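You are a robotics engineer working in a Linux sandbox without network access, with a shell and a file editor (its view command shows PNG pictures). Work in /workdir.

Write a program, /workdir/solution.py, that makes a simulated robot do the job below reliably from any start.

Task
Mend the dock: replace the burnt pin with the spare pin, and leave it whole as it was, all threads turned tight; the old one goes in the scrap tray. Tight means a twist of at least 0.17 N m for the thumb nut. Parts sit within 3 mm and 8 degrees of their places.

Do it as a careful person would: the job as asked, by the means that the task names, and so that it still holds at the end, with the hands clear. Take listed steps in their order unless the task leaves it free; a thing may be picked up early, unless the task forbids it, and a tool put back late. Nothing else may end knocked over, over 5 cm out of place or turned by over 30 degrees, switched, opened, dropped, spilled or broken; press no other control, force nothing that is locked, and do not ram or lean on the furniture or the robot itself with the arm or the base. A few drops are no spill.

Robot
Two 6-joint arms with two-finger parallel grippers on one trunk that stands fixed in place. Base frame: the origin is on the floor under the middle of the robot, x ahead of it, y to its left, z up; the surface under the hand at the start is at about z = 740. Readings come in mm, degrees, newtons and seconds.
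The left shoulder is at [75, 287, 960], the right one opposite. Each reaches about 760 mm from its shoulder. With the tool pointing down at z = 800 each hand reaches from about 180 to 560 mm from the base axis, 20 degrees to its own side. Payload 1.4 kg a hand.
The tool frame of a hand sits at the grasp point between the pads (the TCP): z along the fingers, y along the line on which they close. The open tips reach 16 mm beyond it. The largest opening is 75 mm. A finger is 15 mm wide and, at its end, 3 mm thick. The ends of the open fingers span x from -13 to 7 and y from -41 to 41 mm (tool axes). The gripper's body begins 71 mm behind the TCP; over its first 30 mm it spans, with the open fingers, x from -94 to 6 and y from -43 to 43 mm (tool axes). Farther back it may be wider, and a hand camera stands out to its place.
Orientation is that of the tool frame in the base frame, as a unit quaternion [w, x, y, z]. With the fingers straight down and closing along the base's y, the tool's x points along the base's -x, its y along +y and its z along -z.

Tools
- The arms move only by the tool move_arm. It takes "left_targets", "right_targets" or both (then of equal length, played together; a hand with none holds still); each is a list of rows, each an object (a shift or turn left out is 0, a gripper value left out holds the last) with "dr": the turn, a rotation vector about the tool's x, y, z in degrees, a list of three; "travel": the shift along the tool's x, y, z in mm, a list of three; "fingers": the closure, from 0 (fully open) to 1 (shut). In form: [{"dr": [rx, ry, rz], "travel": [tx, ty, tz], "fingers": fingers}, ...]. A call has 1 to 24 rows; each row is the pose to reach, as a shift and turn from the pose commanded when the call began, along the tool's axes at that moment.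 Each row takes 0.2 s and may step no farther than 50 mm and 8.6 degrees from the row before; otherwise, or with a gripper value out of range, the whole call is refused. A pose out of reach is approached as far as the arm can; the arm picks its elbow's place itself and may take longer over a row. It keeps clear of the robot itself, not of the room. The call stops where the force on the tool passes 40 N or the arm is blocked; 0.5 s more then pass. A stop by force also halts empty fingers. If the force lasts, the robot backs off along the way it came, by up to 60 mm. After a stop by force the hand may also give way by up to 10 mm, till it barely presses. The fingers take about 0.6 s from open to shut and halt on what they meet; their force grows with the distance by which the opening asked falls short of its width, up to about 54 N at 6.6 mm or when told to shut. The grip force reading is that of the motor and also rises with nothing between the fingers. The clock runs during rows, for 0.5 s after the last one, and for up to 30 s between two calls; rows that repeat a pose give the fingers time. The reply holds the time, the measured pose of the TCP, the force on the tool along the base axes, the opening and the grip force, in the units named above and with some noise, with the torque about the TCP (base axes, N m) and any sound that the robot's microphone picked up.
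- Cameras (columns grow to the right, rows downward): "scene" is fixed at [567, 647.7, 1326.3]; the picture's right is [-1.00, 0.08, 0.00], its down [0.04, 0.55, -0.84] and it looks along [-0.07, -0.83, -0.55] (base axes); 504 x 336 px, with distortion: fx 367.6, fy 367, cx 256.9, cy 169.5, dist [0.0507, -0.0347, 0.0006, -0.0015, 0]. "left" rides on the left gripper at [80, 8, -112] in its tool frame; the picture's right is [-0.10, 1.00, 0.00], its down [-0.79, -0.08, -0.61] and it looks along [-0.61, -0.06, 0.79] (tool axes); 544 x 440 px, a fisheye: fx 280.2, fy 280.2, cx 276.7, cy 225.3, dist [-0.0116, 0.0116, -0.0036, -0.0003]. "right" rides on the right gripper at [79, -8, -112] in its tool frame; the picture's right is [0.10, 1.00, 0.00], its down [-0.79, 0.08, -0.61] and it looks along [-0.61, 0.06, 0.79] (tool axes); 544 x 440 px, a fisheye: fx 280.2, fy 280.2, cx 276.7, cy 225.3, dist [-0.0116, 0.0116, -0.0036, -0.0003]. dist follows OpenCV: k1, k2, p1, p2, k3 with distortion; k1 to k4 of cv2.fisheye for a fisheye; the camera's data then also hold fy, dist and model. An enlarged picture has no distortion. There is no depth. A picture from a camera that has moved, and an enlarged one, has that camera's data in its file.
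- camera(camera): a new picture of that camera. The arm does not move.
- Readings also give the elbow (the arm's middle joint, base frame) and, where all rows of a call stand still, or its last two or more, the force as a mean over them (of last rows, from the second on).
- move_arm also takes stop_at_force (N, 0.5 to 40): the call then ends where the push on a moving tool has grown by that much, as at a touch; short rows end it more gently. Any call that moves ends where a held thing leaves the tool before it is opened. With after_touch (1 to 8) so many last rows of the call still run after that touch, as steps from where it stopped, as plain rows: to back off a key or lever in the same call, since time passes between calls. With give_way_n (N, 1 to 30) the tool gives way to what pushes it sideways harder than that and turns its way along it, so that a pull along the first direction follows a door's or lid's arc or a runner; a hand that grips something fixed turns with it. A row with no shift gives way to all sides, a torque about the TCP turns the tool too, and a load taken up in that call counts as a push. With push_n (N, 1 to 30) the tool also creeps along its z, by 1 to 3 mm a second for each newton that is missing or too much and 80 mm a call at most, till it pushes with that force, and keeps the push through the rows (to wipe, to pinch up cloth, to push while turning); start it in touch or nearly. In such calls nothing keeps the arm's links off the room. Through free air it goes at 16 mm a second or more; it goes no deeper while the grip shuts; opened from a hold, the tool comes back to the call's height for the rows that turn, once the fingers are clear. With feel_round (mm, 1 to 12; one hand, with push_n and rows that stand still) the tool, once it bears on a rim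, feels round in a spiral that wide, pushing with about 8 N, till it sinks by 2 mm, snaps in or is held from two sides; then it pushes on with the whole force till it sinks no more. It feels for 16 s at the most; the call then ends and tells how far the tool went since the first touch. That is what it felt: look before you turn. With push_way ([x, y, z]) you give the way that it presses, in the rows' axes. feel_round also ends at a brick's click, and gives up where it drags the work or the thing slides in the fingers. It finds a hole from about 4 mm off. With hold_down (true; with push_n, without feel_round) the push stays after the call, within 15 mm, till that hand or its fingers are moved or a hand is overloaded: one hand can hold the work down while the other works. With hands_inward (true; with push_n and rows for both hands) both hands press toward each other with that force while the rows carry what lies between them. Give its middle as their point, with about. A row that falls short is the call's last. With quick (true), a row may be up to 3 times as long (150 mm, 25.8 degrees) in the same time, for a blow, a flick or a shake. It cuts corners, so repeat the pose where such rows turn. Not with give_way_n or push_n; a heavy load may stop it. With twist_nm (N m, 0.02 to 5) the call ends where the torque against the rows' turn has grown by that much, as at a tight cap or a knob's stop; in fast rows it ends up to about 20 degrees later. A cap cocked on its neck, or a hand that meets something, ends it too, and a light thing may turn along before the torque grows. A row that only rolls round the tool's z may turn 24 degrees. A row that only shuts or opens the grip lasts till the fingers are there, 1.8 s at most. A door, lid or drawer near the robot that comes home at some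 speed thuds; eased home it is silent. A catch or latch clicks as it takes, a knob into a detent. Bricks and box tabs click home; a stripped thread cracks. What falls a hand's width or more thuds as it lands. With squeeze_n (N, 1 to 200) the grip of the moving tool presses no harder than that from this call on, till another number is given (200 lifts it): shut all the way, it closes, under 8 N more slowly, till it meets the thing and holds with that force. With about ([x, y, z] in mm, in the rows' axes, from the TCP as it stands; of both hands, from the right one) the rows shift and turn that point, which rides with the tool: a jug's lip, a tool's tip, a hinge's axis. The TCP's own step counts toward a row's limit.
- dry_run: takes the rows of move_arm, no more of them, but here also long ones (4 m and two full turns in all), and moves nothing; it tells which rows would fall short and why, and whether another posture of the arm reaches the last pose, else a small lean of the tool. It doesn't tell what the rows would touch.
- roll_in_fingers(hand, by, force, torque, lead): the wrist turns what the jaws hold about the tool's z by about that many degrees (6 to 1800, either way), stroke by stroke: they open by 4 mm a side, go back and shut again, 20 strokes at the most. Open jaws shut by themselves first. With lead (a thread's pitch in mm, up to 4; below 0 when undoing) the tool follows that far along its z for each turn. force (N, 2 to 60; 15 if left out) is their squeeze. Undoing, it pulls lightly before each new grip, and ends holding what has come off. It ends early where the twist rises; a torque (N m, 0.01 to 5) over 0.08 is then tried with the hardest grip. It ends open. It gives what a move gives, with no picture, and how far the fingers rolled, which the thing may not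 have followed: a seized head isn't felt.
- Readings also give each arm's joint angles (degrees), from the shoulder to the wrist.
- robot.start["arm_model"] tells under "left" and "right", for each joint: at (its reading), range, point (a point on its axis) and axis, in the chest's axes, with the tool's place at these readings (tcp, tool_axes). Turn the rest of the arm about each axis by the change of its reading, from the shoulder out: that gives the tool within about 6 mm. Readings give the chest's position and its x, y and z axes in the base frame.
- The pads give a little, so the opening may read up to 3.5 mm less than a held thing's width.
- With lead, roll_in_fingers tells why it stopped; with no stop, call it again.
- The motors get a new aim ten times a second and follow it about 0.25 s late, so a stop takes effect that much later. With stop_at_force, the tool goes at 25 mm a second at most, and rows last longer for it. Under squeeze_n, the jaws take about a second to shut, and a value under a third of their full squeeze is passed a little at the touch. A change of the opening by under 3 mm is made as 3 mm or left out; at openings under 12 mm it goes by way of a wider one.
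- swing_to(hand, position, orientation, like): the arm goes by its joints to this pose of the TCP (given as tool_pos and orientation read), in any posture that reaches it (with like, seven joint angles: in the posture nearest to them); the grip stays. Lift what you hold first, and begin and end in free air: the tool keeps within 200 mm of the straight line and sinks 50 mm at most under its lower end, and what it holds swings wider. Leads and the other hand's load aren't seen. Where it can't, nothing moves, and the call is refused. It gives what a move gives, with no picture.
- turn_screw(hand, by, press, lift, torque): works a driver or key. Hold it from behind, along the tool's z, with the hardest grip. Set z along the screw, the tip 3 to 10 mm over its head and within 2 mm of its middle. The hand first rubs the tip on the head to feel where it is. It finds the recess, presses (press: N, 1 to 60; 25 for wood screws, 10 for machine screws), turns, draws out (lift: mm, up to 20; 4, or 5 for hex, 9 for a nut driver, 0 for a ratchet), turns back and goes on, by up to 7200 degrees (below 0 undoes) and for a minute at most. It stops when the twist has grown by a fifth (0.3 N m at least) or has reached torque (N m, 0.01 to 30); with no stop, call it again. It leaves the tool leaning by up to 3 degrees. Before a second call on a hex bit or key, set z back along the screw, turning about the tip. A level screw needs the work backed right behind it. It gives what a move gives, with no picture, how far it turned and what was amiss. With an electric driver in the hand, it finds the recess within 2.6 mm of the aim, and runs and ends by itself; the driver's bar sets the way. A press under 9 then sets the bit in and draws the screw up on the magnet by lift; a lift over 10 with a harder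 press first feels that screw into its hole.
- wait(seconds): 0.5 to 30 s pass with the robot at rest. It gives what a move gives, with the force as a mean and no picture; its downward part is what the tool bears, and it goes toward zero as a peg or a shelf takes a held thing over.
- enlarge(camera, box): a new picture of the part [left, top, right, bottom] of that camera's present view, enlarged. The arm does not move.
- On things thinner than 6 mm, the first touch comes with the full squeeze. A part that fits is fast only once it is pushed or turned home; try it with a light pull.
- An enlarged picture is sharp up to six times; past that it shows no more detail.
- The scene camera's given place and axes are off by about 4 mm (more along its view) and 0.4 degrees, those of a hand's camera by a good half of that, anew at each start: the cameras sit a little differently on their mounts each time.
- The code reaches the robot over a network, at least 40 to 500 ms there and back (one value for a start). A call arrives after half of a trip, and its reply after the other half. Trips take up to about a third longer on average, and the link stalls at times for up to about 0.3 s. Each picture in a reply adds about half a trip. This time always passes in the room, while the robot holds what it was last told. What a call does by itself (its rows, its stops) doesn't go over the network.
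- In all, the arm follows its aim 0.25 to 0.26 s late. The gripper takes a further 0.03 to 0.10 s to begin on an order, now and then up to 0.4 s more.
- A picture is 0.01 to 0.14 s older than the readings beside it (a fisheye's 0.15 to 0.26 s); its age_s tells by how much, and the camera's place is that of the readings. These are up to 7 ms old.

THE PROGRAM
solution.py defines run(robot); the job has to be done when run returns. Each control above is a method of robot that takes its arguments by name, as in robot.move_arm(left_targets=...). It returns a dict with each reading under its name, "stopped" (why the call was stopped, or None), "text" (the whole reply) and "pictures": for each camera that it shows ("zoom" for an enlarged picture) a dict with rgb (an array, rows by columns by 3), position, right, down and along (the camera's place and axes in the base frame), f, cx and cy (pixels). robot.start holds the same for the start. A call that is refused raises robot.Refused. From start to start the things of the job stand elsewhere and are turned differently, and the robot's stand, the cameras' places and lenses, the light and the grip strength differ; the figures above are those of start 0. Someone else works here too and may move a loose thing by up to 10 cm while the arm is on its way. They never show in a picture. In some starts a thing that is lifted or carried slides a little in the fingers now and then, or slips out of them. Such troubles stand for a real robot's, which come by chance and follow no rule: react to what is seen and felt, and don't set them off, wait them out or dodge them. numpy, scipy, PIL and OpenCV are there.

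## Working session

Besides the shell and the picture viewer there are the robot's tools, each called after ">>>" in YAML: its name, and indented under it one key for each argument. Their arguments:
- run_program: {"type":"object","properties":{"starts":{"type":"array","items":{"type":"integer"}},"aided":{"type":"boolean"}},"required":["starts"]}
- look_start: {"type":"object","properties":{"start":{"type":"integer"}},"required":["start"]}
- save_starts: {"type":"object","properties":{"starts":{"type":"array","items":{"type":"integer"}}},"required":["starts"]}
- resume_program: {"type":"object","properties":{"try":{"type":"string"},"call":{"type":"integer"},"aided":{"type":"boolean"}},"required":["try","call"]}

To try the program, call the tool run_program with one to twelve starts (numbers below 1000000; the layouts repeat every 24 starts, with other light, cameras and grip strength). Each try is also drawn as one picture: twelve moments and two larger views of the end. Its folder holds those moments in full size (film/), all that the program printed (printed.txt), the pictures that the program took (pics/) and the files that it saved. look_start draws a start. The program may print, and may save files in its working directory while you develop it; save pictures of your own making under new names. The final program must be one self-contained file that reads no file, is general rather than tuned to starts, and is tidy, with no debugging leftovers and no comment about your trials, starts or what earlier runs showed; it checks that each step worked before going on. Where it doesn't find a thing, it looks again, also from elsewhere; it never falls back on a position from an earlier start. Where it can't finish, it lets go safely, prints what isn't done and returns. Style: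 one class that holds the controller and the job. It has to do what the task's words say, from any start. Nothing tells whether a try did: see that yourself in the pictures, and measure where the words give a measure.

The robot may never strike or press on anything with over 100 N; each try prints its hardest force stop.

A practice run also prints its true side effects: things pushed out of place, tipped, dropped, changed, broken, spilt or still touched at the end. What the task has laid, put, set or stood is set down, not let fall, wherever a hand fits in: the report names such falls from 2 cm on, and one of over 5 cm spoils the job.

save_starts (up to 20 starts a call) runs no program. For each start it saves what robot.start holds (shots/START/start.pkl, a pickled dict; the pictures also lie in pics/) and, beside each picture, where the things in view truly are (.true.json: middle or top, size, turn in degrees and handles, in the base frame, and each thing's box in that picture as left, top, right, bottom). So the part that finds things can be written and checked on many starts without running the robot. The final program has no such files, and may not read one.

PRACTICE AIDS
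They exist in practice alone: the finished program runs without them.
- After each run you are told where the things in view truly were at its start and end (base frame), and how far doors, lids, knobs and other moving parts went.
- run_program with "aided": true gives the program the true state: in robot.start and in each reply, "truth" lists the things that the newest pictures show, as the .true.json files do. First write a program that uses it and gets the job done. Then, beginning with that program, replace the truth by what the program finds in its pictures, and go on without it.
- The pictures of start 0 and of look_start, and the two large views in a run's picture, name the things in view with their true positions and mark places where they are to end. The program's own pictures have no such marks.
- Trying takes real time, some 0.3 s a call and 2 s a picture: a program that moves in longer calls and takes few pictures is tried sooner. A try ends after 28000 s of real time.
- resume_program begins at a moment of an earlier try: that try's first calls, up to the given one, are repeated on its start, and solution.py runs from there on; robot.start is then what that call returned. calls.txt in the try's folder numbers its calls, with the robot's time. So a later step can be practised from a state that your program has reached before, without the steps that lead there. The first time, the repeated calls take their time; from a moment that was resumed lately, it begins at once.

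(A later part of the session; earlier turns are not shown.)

```bash
cd /workdir; ls; wc -l src/*.py; cat src/a_geo.py
```

```text
dev
mont.py
pics
runs
shots
solution.py
src
start0
  450 src/a_geo.py
  169 src/b_arm.py
  113 src/c_things.py
  895 src/d_job.py
 1627 total
"""Mends the charger dock: takes it apart, swaps the burnt pin for the spare and builds it up again.

Solid models of the parts are fitted to the pictures of the hand cameras. The fixed base of the dock tells
where a hand truly is, and each part is measured before it is taken, in the fingers, and once it is down.
Lengths are in mm, angles in degrees, and poses are 4 x 4 matrices or stacks of them.
"""
from collections import Counter
from contextlib import suppress
from functools import lru_cache
from itertools import product
from types import SimpleNamespace as Record

import cv2
import numpy as np
from scipy.spatial import ConvexHull
from scipy.spatial.transform import Rotation

# ---------------------------------------------------------------- poses

UP = np.array([0.0, 0.0, 1.0])
DOWN = np.diag([-1.0, 1.0, -1.0])
FAR = 1e6


def size(vectors):
    return np.sqrt(np.einsum("...i,...i", vectors, vectors))


def unit(vectors):
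    return vectors / (size(vectors)[..., None] + 1e-12)


def turn(vectors):
    vectors = np.array(vectors, float)
    return Rotation.from_rotvec(vectors.reshape(-1, 3), degrees=True).as_matrix().reshape(vectors.shape + (3,))


def turn_of(matrices):
    return Rotation.from_matrix(np.array(matrices).reshape(-1, 3, 3)).as_rotvec(True).reshape(matrices.shape[:-1])


def pose(rotation=np.eye(3), position=(0, 0, 0)):
    result = np.zeros(np.broadcast_shapes(np.shape(rotation)[:-2], np.shape(position)[:-1]) + (4, 4))
    result[..., :3, :3], result[..., :3, 3], result[..., 3, 3] = rotation, position, 1.0
    return result


def frame_of(axes, position=(0, 0, 0)):
    return pose(Rotation.from_matrix(np.array(axes, float).T).as_matrix(), position)


def shift(x=0.0, y=0.0, z=0.0):
    return pose(position=np.stack(np.broadcast_arrays(x, y, z), -1))


def spin(yaw):
    return pose(turn(np.multiply.outer(yaw, UP)))


def twist(six):
    return pose(turn(np.asarray(six)[..., 3:]), np.asarray(six)[..., :3])


def twist_of(transform):
    return np.concatenate([transform[..., :3, 3], turn_of(transform[..., :3, :3])], -1)


def inv(transform):
    return np.linalg.inv(transform)


def apply(transform, points):
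    return np.asarray(points, float) @ np.swapaxes(transform[..., :3, :3], -1, -2) + (
        transform[..., None, :3, 3] if transform.ndim > 2 else transform[:3, 3])


def offset(first, second):
    """The shift and turn, along the base axes, that lead from the second pose to the first."""
    rotation = first[..., :3, :3] @ np.swapaxes(second[..., :3, :3], -1, -2)
    return np.concatenate([first[..., :3, 3] - second[..., :3, 3], turn_of(rotation)], -1)


def displaced(transform, six):
    return pose(turn(six[..., 3:]) @ transform[..., :3, :3], transform[..., :3, 3] + six[..., :3])


def carry_over(transform):
    """Maps a small motion in the axes of a frame to the same motion in the axes it is placed in."""
    rotation, (x, y, z) = transform[:3, :3], transform[:3, 3]
    lever = np.radians(np.array([[0, -z, y], [z, 0, -x], [-y, x, 0]]) @ rotation)
    return np.block([[rotation, lever], [np.zeros((3, 3)), rotation]])


def aim(heading, lean):
    """Rotation of the tool: fingers down, their tips leaning towards the heading."""
    return turn(np.multiply.outer(heading, UP)) @ turn(np.multiply.outer(lean, (0, -1, 0))) @ DOWN


def bearing(vectors):
    return np.degrees(np.arctan2(vectors[..., 1], vectors[..., 0]))


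def wrap(angle):
    return (angle + 180.0) % 360.0 - 180.0


def angle_between(first, second):
    return np.degrees(np.arccos(np.clip((first * second).sum(-1), -1, 1)))


def ramp(value, zero, one):
    return np.clip((value - zero) / (one - zero), 0, 1)


def meet(eye, ways, height):
    """Where rays from the place of a pose come down to a height."""
    return eye[:3, 3] + ways * (height - eye[2, 3]) / np.minimum(ways[..., 2:], -1e-3)


def grid(*axes):
    return [part.ravel() for part in np.meshgrid(*axes, indexing="ij")]


# ---------------------------------------------------------------- solids; a body is a shape with a pose

MAT, PALE, STEEL, ORANGE, DARK, RED, BRASS, BLUE, OTHER = range(9)


def hull(corners, colour):
    """A convex solid of one colour, given by its corners."""
    corners = np.array(corners, float)
    found = ConvexHull(corners)
    planes = found.equations[np.unique(found.equations.round(4), axis=0, return_index=True)[1]]
    corners = corners[found.vertices]
    on = np.abs(corners @ planes[:, :3].T + planes[:, 3]) < 1e-2
    lines = [(corners[i], corners[j]) for i in range(len(corners)) for j in range(i) if (on[i] & on[j]).sum() >= 2]
    return Record(round=False, colour=colour, planes=planes, lines=lines, corners=corners, centre=corners.mean(0),
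                  radius=size(corners - corners.mean(0)).max())


def block(xs, ys, zs, colour, bevel=0.0):
    corners = []
    for cuts in bevel * (1 - np.eye(3)):
        corners += zip(*grid(*[(low + cut, high - cut) for (low, high), cut in zip((xs, ys, zs), cuts)]))
    return hull(corners, colour)


def lathe(profile, colour, y=0.0):
    """A solid of revolution about an upright axis, given by its convex (radius, height) profile."""
    profile, at = np.array(profile, float), np.array([0.0, y, 0.0])
    planes, heights = ConvexHull(profile).equations, profile[:, 1]
    return Record(round=True, colour=colour, profile=profile, at=at, planes=planes[np.abs(planes[:, 1:]).sum(1) > 1e-6],
                  sides=[(a, b) for a, b in zip(profile, np.roll(profile, -1, 0)) if a[0] + b[0] > 0],
                  centre=at + UP * (heights.min() + heights.max()) / 2,
                  radius=np.hypot(profile[:, 0].max(), np.ptp(heights) / 2))


def rod(radius, low, high, colour, y=0.0, bevel=0.0):
    top = [(radius, high - bevel), (radius - bevel, high)] if bevel else [(radius, high)]
    return lathe([(0, low), (radius, low), *top, (0, high)], colour, y)


def shape_of(*solids):
    points = [outline(solid, solid.centre + (FAR, 0, 0), np.clip(solid.radius / 9, 3, 9))[0] for solid in solids]
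    points = np.vstack(points + [solid.corners for solid in solids if not solid.round])
    centre = (points.min(0) + points.max(0)) / 2
    return Record(solids=solids, points=points, centre=centre, radius=size(points - centre).max(),
                  box=(points.min(0), points.max(0)), outermost=points[ConvexHull(points).vertices])


def outline(solid, eye, step):
    """Points on the edges of a solid and on its contour as seen from the eye, with their tangents."""
    points, tangents, lines = [np.zeros((0, 3))], [np.zeros((0, 3))], [] if solid.round else solid.lines
    if solid.round:
        x, y, z = eye - solid.at
        for (r0, z0), (r1, z1) in solid.sides:
            cosine = (r0 + (r1 - r0) / (z1 - z0) * (z - z0)) / (np.hypot(x, y) + 1e-9) if z1 != z0 else 1.0
            for sign in (-1, 1) if abs(cosine) < 1 else ():
                angle = np.arctan2(y, x) + sign * np.arccos(cosine)
                out = np.array([np.cos(angle), np.sin(angle), 0.0])
                lines.append((solid.at + out * r0 + UP * z0, solid.at + out * r1 + UP * z1))
        for radius, height in solid.profile[solid.profile[:, 0] > 0]:
            angle = np.linspace(0, 2 * np.pi, max(8, int(2 * np.pi * radius / step)), endpoint=False)
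            points.append(solid.at + UP * height + radius * np.c_[np.cos(angle), np.sin(angle), 0 * angle])
            tangents.append(np.c_[-np.sin(angle), np.cos(angle), 0 * angle])
    for start, end in lines:
        count = int(size(end - start) / step + 0.3)
        points.append(start + np.outer((np.arange(count) + 0.5) / max(count, 1), end - start))
        tangents.append(np.tile(unit(end - start), (count, 1)))
    return np.vstack(points), np.vstack(tangents)


def hit_hull(solid, eye, rays):
    slope = rays @ solid.planes[:, :3].T
    reach = -(solid.planes[:, :3] @ eye + solid.planes[:, 3]) / np.where(np.abs(slope) < 1e-12, 1e-12, slope)
    enter, leave = np.where(slope < 0, reach, -FAR).max(1), np.where(slope >= 0, reach, FAR).min(1)
    return np.where((enter < leave) & (enter > 0), enter, FAR)


def hit_lathe(solid, eye, rays):
    eye, best = eye - solid.at, np.full(len(rays), FAR)
    across, along, away = size(rays[:, :2]) ** 2, rays[:, :2] @ eye[:2], eye[:2] @ eye[:2]
    rise = np.where(np.abs(rays[:, 2]) < 1e-9, 1e-9, rays[:, 2])
    for (r0, z0), (r1, z1) in solid.sides:
        if z0 == z1:
            reach = (z0 - eye[2]) / rise
            square = away + reach * (2 * along + reach * across)
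            good = (reach > 0) & (square >= min(r0, r1) ** 2) & (square <= max(r0, r1) ** 2)
            best = np.where(good & (reach < best), reach, best)
            continue
        slope = (r1 - r0) / (z1 - z0)
        base = r0 + slope * (eye[2] - z0)
        a, b = across - (slope * rise) ** 2 + 1e-12, along - base * slope * rise
        disc = b * b - a * (away - base * base)
        for sign in (-1, 1):
            reach = (-b + sign * np.sqrt(np.maximum(disc, 0))) / a
            height = eye[2] + reach * rise
            good = (disc > 0) & (reach > 0) & (height >= min(z0, z1)) & (height <= max(z0, z1))
            best = np.where(good & (reach < best), reach, best)
    return best


def cast(bodies, rays):
    """Distance and colour of what rays from the origin meet first."""
    depth, colour = np.full(len(rays), FAR), np.full(len(rays), MAT)
    for shape, placed in bodies:
        eye, local = inv(placed)[:3, 3], rays @ placed[:3, :3]
        for solid in shape.solids:
            centre = solid.centre - eye
            near = np.flatnonzero(centre @ centre - (local @ centre) ** 2 < solid.radius ** 2 + 1e-3)
            if len(near):
                reach = (hit_lathe if solid.round else hit_hull)(solid, eye, local[near])
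                closer = reach < depth[near]
                depth[near[closer]], colour[near[closer]] = reach[closer], solid.colour
    return depth, colour


def distance(shape, points, limit):
    """A lower bound of the distance from each point to a shape, up to the limit."""
    result = np.full(points.shape[:-1], float(limit))
    close = ((points > shape.box[0] - limit) & (points < shape.box[1] + limit)).all(-1)
    points, best = points[close], result[close]
    for solid in shape.solids:
        near = np.flatnonzero(size(points - solid.centre) < solid.radius + limit)
        local = np.c_[size((points[near] - solid.at)[:, :2]), points[near, 2]] if solid.round else points[near]
        best[near] = np.minimum(best[near], (local @ solid.planes[:, :-1].T + solid.planes[:, -1]).max(1))
    result[close] = best
    return result


def room(shape, poses, bodies, limit):
    """For each pose of a shape, how far it keeps from the bodies, up to the limit."""
    result = np.full(len(poses), float(limit))
    for other, placed in bodies:
        relative = inv(placed) @ poses
        near = size(apply(relative, [shape.centre])[:, 0] - other.centre) < shape.radius + other.radius + limit
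        for mover, fixed, poses_in in ((shape, other, relative[near]), (other, shape, inv(relative[near]))):
            result[near] = np.minimum(result[near], distance(fixed, apply(poses_in, mover.points), limit).min(1))
    return result


# ---------------------------------------------------------------- pictures

def picture_of(data, whole=None):
    """A picture with its lens, and for each pixel how well it fits each colour; whole is what it enlarges."""
    rgb = np.asarray(data["rgb"]).astype(np.float32)
    axes = frame_of([data["right"], data["down"], data["along"]])[:3, :3]
    smooth = cv2.GaussianBlur(rgb, (0, 0), 0.7)
    logs = np.log(smooth + 8)
    warm, yellow, bright = logs[..., 0] - logs[..., 1], logs[..., 1] - logs[..., 2], smooth.mean(2)
    mat = (warm < -0.17) & (yellow > 0.05) & (bright > 45)
    if whole:
        tint = whole.tint
    elif mat.sum() > 2000:
        tint = np.median(warm[mat]) + 0.30, np.median(yellow[mat]) - 0.14, np.median(bright[mat])
    else:
        tint = 0.0, 0.04, 100.0
    warm, yellow, bright = warm - tint[0], yellow - tint[1], bright / tint[2]
    cool, blue = ramp(warm, -0.12, -0.2), ramp(yellow, -0.15, -0.35)
    grey = (1 - cool) * ramp(warm, 0.3, 0.18)
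    brown = ramp(warm, 0.1, 0.18) * ramp(warm, 0.75, 0.55) * ramp(yellow, 0.34, 0.24)
    colours = np.stack([
        cool * (1 - blue) * ramp(bright, 0.2, 0.35),
        grey * ramp(bright, 0.55, 0.8),
        grey * ramp(bright, 0.55, 0.8),
        ramp(warm, 0.18, 0.32) * ramp(yellow, 0.25, 0.42) * ramp(bright, 0.25, 0.4),
        np.maximum(np.maximum(grey, brown) * ramp(bright, 0.85, 0.6), ramp(bright, 0.33, 0.25) * ramp(warm, 0.45, 0.3)),
        ramp(warm, 0.35, 0.6) * ramp(yellow, 0.42, 0.28),
        ramp(yellow, 0.2, 0.4) * ramp(warm, 0.7, 0.5),
        cool * blue]).astype(np.float32)
    return Record(rgb=rgb, colours=colours, tint=tint, axes=axes, turned=whole.axes.T @ axes if whole else np.eye(3),
                  fisheye=data["dist"] if data.get("model") == "fisheye" else None, corner=np.array(rgb.shape[1::-1]),
                  focal=np.array([data["f"], data.get("fy", data["f"])]), centre=np.array([data["cx"], data["cy"]]))


def project(picture, points):
    """Pixels of points given in the frame of the camera."""
    x, y, z = np.moveaxis(points @ picture.turned, -1, 0)
    scale = 1 / np.maximum(z, 1e-3)
    if picture.fisheye is not None:
        out = np.hypot(x, y) + 1e-9
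        angle = np.minimum(np.arctan2(out, z), 1.5)
        scale = angle * np.polyval([*picture.fisheye[::-1], 1], angle ** 2) / out
    return np.stack([x * scale, y * scale], -1) * picture.focal + picture.centre


def rays_of(picture, pixels):
    """Directions of pixels of a whole, fisheye picture."""
    flat = (pixels - picture.centre) / picture.focal
    angle = size(flat)
    for _ in range(4):
        angle = size(flat) / np.polyval([*picture.fisheye[::-1], 1], angle ** 2)
    return np.c_[unit(flat) * np.sin(angle)[:, None], np.cos(angle)]


def inside(picture, pixels, margin):
    good = ((pixels >= margin) & (pixels <= picture.corner - 1 - margin)).all(-1)
    if picture.fisheye is None:
        return good
    return good & (size(pixels - picture.centre) < 1.07 * picture.focal[0] - margin)


def likeness(picture, colour, pixels, beside=None):
    """How well pixels fit a colour. Next to another colour, whatever differs from that may pass for the mat."""
    column, row = np.moveaxis(np.clip(np.rint(pixels), 0, picture.corner - 1).astype(int), -1, 0)
    value = picture.colours[colour, row, column]
    if beside is None:
        return value
    return np.maximum(value, (colour == MAT) * 0.7 * (1 - picture.colours[beside, row, column]))


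# ---------------------------------------------------------------- fitting shapes to pictures

def edges_of(picture, shape, placed, others):
    """The borders between two colours that a body should show in a picture, as points of its shape."""
    eye, focal = inv(placed)[:3, 3], picture.focal[0]
    found = [outline(solid, eye, min(5 * size(solid.centre - eye) / focal, solid.radius / 4))
             for solid in shape.solids if solid.colour != OTHER]
    points, tangents = (np.vstack(part) for part in zip(*found))
    keep = inside(picture, project(picture, apply(placed, points)), 6)
    points, tangents, seen = points[keep], tangents[keep], apply(placed, points[keep])
    across = unit(np.cross(seen, tangents @ placed[:3, :3].T)) * size(seen)[:, None] / focal
    rays = unit(np.concatenate([seen + across * pixels for pixels in (-3.0, -0.05, 0.05, 3.0)]))
    depth, colour = (part.reshape(4, -1) for part in cast([(shape, placed), *others], rays))
    keep = ((np.abs(depth[1:3].min(0) - size(seen)) < 1.0 + 0.002 * size(seen)) & (colour[1] != colour[2])
            & (colour[0] == colour[1]) & (colour[2] == colour[3]) & (colour != OTHER).all(0))
    return Record(picture=picture, points=points[keep], along=tangents[keep], across=across[keep] @ placed[:3, :3],
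                  before=colour[1, keep], after=colour[2, keep])


def edge_score(edges, poses, gap):
    """For each pose, the share of the edges that have their two colours on their two sides."""
    total = 1.0
    for side, colour, beside in ((-gap, edges.before, edges.after), (gap, edges.after, edges.before)):
        pixels = project(edges.picture, apply(poses, edges.points + side * edges.across))
        total = total * likeness(edges.picture, colour, pixels, beside)
    return total.sum(1) / (len(edges.points) + 3)


def edge_offsets(edges, placed, reach):
    """How far across each edge the picture shows it (pixels), how sure that is, and how it moves with the pose."""
    picture = edges.picture
    at = project(picture, apply(placed, edges.points))
    along, across = (unit(project(picture, apply(placed, edges.points + 0.01 * way)) - at)
                     for way in (edges.along, edges.across))
    normal = unit(across - along * (across * along).sum(1, keepdims=True))
    slopes = ((project(picture, apply(placed @ twist(0.01 * np.eye(6)), edges.points)) - at) * normal).sum(2).T * 100
    steps = np.arange(-reach - 4, reach + 4.1, 0.5)
    line = at[:, None] + normal[:, None] * steps[:, None]
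    before = likeness(picture, edges.before[:, None], line, edges.after[:, None])
    after = likeness(picture, edges.after[:, None], line, edges.before[:, None])
    rgb = sum(cv2.remap(picture.rgb, (line + along[:, None] * k).astype(np.float32), None, cv2.INTER_LINEAR,
                        borderMode=cv2.BORDER_REPLICATE) for k in (-1.2, 0, 1.2)) / 3
    match = (before[:, 2:-14] + before[:, 4:-12]) * (after[:, 12:-4] + after[:, 14:-2]) / 4
    change = unit(rgb[:, 12:-4] - rgb[:, 4:-12])
    steep = ((rgb[:, 9:-7] - rgb[:, 7:-9]) * change).sum(2)
    merit = match * np.sqrt(np.maximum(steep, 0)) * np.exp(-0.5 * (steps[8:-8] / (reach + 1)) ** 2)
    rows, best = np.arange(len(at)), merit.argmax(1)
    rise = np.diff((rgb[rows[:, None], best[:, None] + np.arange(3, 13)] * change[rows, best, None]).sum(2), axis=1)
    rise = np.maximum(rise - 0.3 * rise.max(1, keepdims=True), 0) + 1e-6
    found = steps[best + 8] + (rise * (np.arange(9) - 4.5)).sum(1) / rise.sum(1) * 0.5
    sure = ramp(match[rows, best], 0.15, 0.6) * ramp(steep[rows, best], 1.5, 6.0)
    return found, sure * inside(picture, at + normal * found[:, None], 4), slopes


def spread(*deviations):
    return np.diag(np.square(np.array(deviations, float)))


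def level_spread(placed, across, height, tilt, yaw):
    """A covariance that is given along the base axes, in the axes of a pose."""
    into = np.kron(np.eye(2), placed[:3, :3].T)
    return into @ spread(across, across, height, tilt, tilt, yaw) @ into.T


def align(picture, bodies, covariance, others, tries=300):
    """Moves bodies as one to where their edges best meet the picture; gives the score and the first one's pose."""
    first, random = bodies[0][1], np.random.default_rng(0)
    parts = [(edges_of(picture, *body, [*bodies[:i], *bodies[i + 1:], *others]), inv(first) @ body[1])
             for i, body in enumerate(bodies)]
    weights = np.array([len(edges.points) + 1e-6 for edges, _ in parts])
    pixels = max(1.0, 0.5 * picture.focal[0] / size(first[:3, 3]))
    for scale, gap in ((1.3, 6), (0.5, 4), (0.2, 3), (0.08, 1.7)):
        moves = random.multivariate_normal(np.zeros(6), covariance * scale ** 2, tries)
        moves[0] = 0
        poses = first @ twist(moves)
        scores = weights @ [edge_score(edges, poses @ local, gap * pixels) for edges, local in parts] / weights.sum()
        first = poses[scores.argmax()]
    return scores.max(), first


def fit(pictures, shape, guess, covariance, others, start, riders=(), reaches=(9, 5, 3, 2)):
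    """Refines the pose of a shape in the camera's frame; riders are bodies that sit on it with a little play."""
    shapes = [shape] + [rider for rider, _ in riders]
    guesses = [guess] + [local for _, local in riders]
    poses = [start] + guesses[1:]
    prior = np.diag(np.tile([0.7, 0.7, 0.15, 0.15, 0.15, 0.5], len(shapes)) ** -2.0)
    prior[:6, :6] = inv(covariance)
    for reach in reaches:
        bodies = list(zip(shapes, [poses[0]] + [poses[0] @ local for local in poses[1:]]))
        parts = [(np.zeros(0), np.zeros(0), np.zeros((0, len(prior))))]
        for i, body in enumerate(bodies):
            for picture in pictures:
                edges = edges_of(picture, *body, [*bodies[:i], *bodies[i + 1:], *others])
                if len(edges.points):
                    found, sure, own = edge_offsets(edges, body[1], reach)
                    slopes = np.zeros((len(own), len(prior)))
                    slopes[:, :6] = own @ carry_over(inv(body[1]) @ poses[0])
                    slopes[:, 6 * i:6 * i + 6] = own
                    parts.append((found, sure, slopes))
        found, sure, slopes = (np.concatenate(part) for part in zip(*parts))
        away, step = twist_of(inv(np.array(guesses)) @ poses).ravel(), np.zeros(len(prior))
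        for width in np.geomspace(reach + 1.0, max(0.7, reach / 5), 6):
            weighted = slopes.T * sure / (1 + ((found - slopes @ step) / width) ** 2) ** 2
            information = prior + weighted @ slopes
            step = np.linalg.solve(information, weighted @ found - prior @ away)
        poses = list(poses @ twist(step.reshape(-1, 6)))
    count = int(((np.abs(found - slopes @ step) < 1.3) & (sure > 0.3)).sum())
    return Record(pose=poses[0], riders=poses[1:], count=count, expected=len(found), share=count / (len(found) + 3),
                  covariance=inv(information)[:6, :6])


def match(pictures, shape, guess, covariance, others, riders=()):
    """Finds a shape near a guess, first in the whole picture and then also in its enlargements."""
    bodies = [(shape, guess)] + [(rider, guess @ local) for rider, local in riders]
    start = align(pictures[0], bodies, covariance, others)[1]
    found = fit(pictures[:1], shape, guess, covariance, others, start, riders, (6, 3, 2))
    return fit(pictures, shape, guess, covariance, others, found.pose, riders) if pictures[1:] else found
```

```bash
cd /workdir; cat src/b_arm.py
```

```text
# ---------------------------------------------------------------- the arms

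JOINTS = [0, 1, 3, 4, 5, 6]
ELBOW, WRIST = 2, 3
PER_ROW = np.array([4.0, 3.0, 5.0, 6.0, 6.0, 20.0])
REMAINDER = spread(2.0, 2.0, 1.6, 0.3, 0.3, 0.3)
STAND = (200.0, 890.0)
PAD = np.array([-1.0, 0.0, 10.0])


@lru_cache(None)
def gripper(width, colour=OTHER, margin=0.0):
    camera = [(x, y, z) for x, z in ((90, -102), (107, -124), (85, -141), (68, -119)) for y in (-23, 23)]
    solids = [block((-94, 9), (-45 - width / 2, 45 + width / 2), (-230, -55), OTHER), hull(camera, OTHER)]
    for side in (-1, 1):
        sections = [[(x, side * (width / 2 + y), z) for x, y in (
            (front + margin, -margin), (back - margin, -margin), (front + margin, thick + margin), (back, 3 + margin))]
            for z, front, back, thick in ((16 + margin, 6, -6.4, 2.95), (-11.7, 6.15, -27.1, 7.7), (-55, 7, -69, 25))]
        solids += [hull(sections[0] + sections[1], colour), hull(sections[1] + sections[2], colour)]
    return shape_of(*solids)


def read_pose(reading, name):
    rotation = Rotation.from_quat(np.roll(reading[name + "_orientation"], -1))
    return pose(rotation.as_matrix(), reading[name + "_tool_pos"])


def arm_of(name, start):
    """An arm's joints, with a Kalman filter for the difference between its readings and its true pose.

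    The state holds six joint offsets, a shift of the whole arm, and a remainder that is
    valid only near the place of the last look. The lead is how far the command runs ahead of the soft arm."""
    model, camera, read = start["arm_model"][name], start["pictures"][name], read_pose(start, name)
    chest = frame_of(start["chest axes"], start["chest position"])
    covariance = spread(5, 1, 1, 4, 4, 4, 30, 30, 15, *[0] * 6)
    covariance[9:, 9:] = REMAINDER
    return Record(name=name, home=np.array(model["at"])[JOINTS], range=np.array(model["range"])[JOINTS],
                  tool=chest @ frame_of(model["tool_axes"], model["tcp"]),
                  points=apply(chest, np.array(model["point"])[JOINTS]),
                  axes=unit(np.array(model["axis"])[JOINTS] @ chest[:3, :3].T),
                  mount=inv(read) @ frame_of([camera[axis] for axis in ("right", "down", "along")], camera["position"]),
                  state=np.zeros(15), covariance=covariance, anchor=read, command=read, lead=np.zeros(6),
                  calibrated=False)


def links(arm, joints):
    """The tool's pose as it is read at these joint angles, and how it moves with each joint (base axes)."""
    total, points, axes = pose(position=0 * joints[..., :3]), [], []
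    rotations = np.moveaxis(turn(arm.axes * (joints - arm.home)[..., None]), -3, 0)
    for point, axis, rotation in zip(arm.points, arm.axes, rotations):
        points.append(total[..., :3, :3] @ point + total[..., :3, 3])
        axes.append(total[..., :3, :3] @ axis)
        total = total @ pose(rotation, point - rotation @ point)
    tool, points, axes = total @ arm.tool, np.stack(points, -2), np.stack(axes, -2)
    moves = np.concatenate([np.radians(np.cross(axes, tool[..., None, :3, 3] - points)), axes], -1)
    return tool, np.swapaxes(moves, -1, -2)


def solve(arm, goals, seeds, limits):
    """Joint angles for poses of the tool as it is read, and how far they miss them."""
    stack, weight = goals.shape[:-2], np.array([1, 1, 1, 3, 3, 3.0])
    joints = np.broadcast_to(seeds, stack + (6,)).reshape(-1, 6).copy()
    goals, misses, busy = goals.reshape(-1, 4, 4), np.zeros(len(joints)), np.arange(len(joints))
    for _ in range(30):
        if not len(busy):
            break
        tools, moves = links(arm, joints[busy])
        miss, moves = offset(goals[busy], tools) * weight, moves * weight[:, None]
        across = np.swapaxes(moves, 1, 2)
        step = np.linalg.solve(across @ moves + 0.02 * np.eye(6), across @ miss[..., None])[..., 0]
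        ahead = np.clip(joints[busy] + step / np.maximum(1, np.abs(step).max(1, keepdims=True) / 20), *limits.T)
        moving = np.abs(ahead - joints[busy]).max(1) > 0.004
        joints[busy], misses[busy] = ahead, size(miss)
        busy = busy[moving]
    return joints.reshape(stack + (6,)), misses.reshape(stack)


def nearness(arm, tools):
    away = (tools - arm.anchor)[..., :3, :]
    return np.exp(-((size(away[..., 3]) + 150 * size(away[..., 2])) / 170) ** 2)[..., None]


def rough_pose(arm, joints):
    return shift(*arm.state[6:9]) @ links(arm, joints + arm.state[:6])[0]


def true_pose(arm, joints):
    tools = rough_pose(arm, joints)
    return displaced(tools, arm.state[9:] * nearness(arm, tools))


def radial(arm, points):
    """The heading from an arm's shoulder to points."""
    return bearing(points - arm.points[0] - arm.state[6:9])


def swivel(arm, tools):
    """How far the heading of the tool is turned from the radial one."""
    return wrap(bearing(tools[..., :3, 1]) - 90 - radial(arm, tools[..., :3, 3]))


def joints_for(arm, goals, margin=1.5):
    """The joint readings at which the tool truly has these poses, and how far they miss them."""
    rough = shift(*-arm.state[6:9]) @ displaced(goals, -arm.state[9:] * nearness(arm, goals))
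    limits = arm.range + arm.state[:6, None] + margin * np.outer([1, 1, 4, 1, 1, 1], [1, -1])
    seeds = arm.home + np.zeros(goals.shape[:-2] + (6,))
    seeds[..., 0] += arm.axes[0, 2] * wrap(radial(arm, goals[..., :3, 3]) - radial(arm, arm.tool[:3, 3]))
    seeds[..., 5] += arm.axes[5, 2] * (swivel(arm, goals) - swivel(arm, arm.tool))
    joints, misses = solve(arm, rough, np.clip(seeds, *limits.T), limits)
    return joints - arm.state[:6], misses


def posture(arm, tools):
    """The cost of the tool's swivel and lean; infinite where the wrist can't do them."""
    lean = np.degrees(np.arcsin(np.clip((np.cross(tools[..., :3, 1], UP) * tools[..., :3, 2]).sum(-1), -1, 1)))
    cost = (swivel(arm, tools) / 150) ** 2 + ((lean - 15) / 35) ** 2
    return np.where((np.abs(swivel(arm, tools)) < 135) & (tools[..., 2, 2] < -0.5), cost, np.inf)


def strain(arm, tools):
    """How badly poses suit an arm: infinite out of reach, and high where it is stretched, folded or twisted."""
    joints, misses = joints_for(arm, tools, 2.5)
    cost = (2 * ramp(joints[..., ELBOW], 60, 10) ** 2 + ramp(joints[..., ELBOW], 110, 150)
            + 0.5 * ramp(joints[..., WRIST], 80, 86) + posture(arm, tools))
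    back = apply(tools, np.array([(80, 0, -112), (-94, 0, -100)]))
    return np.where((misses < 0.3) & ((back[..., 0] > STAND[0]) | (back[..., 2] > STAND[1])).all(-1), cost, np.inf)


def state_slopes(arm, joints):
    """How the tool moves, in its own axes, with each part of the filter's state."""
    tool, moves = links(arm, joints + arm.state[:6])
    return np.kron(np.eye(2), tool[:3, :3].T) @ np.c_[moves, np.eye(6, 3), np.eye(6)]


def predict(arm, joints, noise):
    """Carries the filter to these readings; gives the covariance of the tool's pose in its own axes."""
    tool = rough_pose(arm, joints)
    keep = np.r_[np.ones(9), np.repeat(nearness(arm, tool), 6)]
    arm.state, arm.covariance, arm.anchor = arm.state * keep, arm.covariance * np.outer(keep, keep), tool
    arm.covariance[9:, 9:] += REMAINDER * (1 + noise - keep[-1] ** 2)
    slopes = state_slopes(arm, joints)
    return slopes @ arm.covariance @ slopes.T


def correct(arm, joints, tool, covariance):
    """Takes over a pose of the tool that was fitted with what predict gave as its prior."""
    slopes = state_slopes(arm, joints)
    gain = arm.covariance @ slopes.T @ inv(slopes @ arm.covariance @ slopes.T)
    arm.covariance = arm.covariance - gain @ slopes @ arm.covariance + gain @ covariance @ gain.T
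    for _ in range(4):
        arm.state = arm.state + gain @ twist_of(inv(true_pose(arm, joints)) @ tool)
        arm.anchor = rough_pose(arm, joints)


def pad_at(points, heading, lean):
    """Tool poses with the middle of the pads over these points and the lowest fingertip level with them."""
    rotation = aim(heading, lean)
    drop = -(rotation @ (np.array([(6, 0, 16), (-6.4, 0, 16)]) - PAD).T)[..., 2, :].min(-1)
    return pose(rotation, points - rotation @ PAD + np.multiply.outer(drop, UP))


def paced(path, gentle=False):
    """Rows along a path of joint angles, as fast as the arm follows well; if gentle, with a slow start and end."""
    rows = np.r_[0, np.cumsum((np.abs(np.diff(path, axis=0)) / PER_ROW).max(1) + 1e-6)]
    share = np.linspace(0, 1, int(min(1.4 * rows[-1] + 3 if gentle else rows[-1] + 1, 23)) + 1)[1:]
    share = share ** 2 * (3 - 2 * share) if gentle else share
    return np.array([np.interp(rows[-1] * share, rows, joint) for joint in path.T]).T
```

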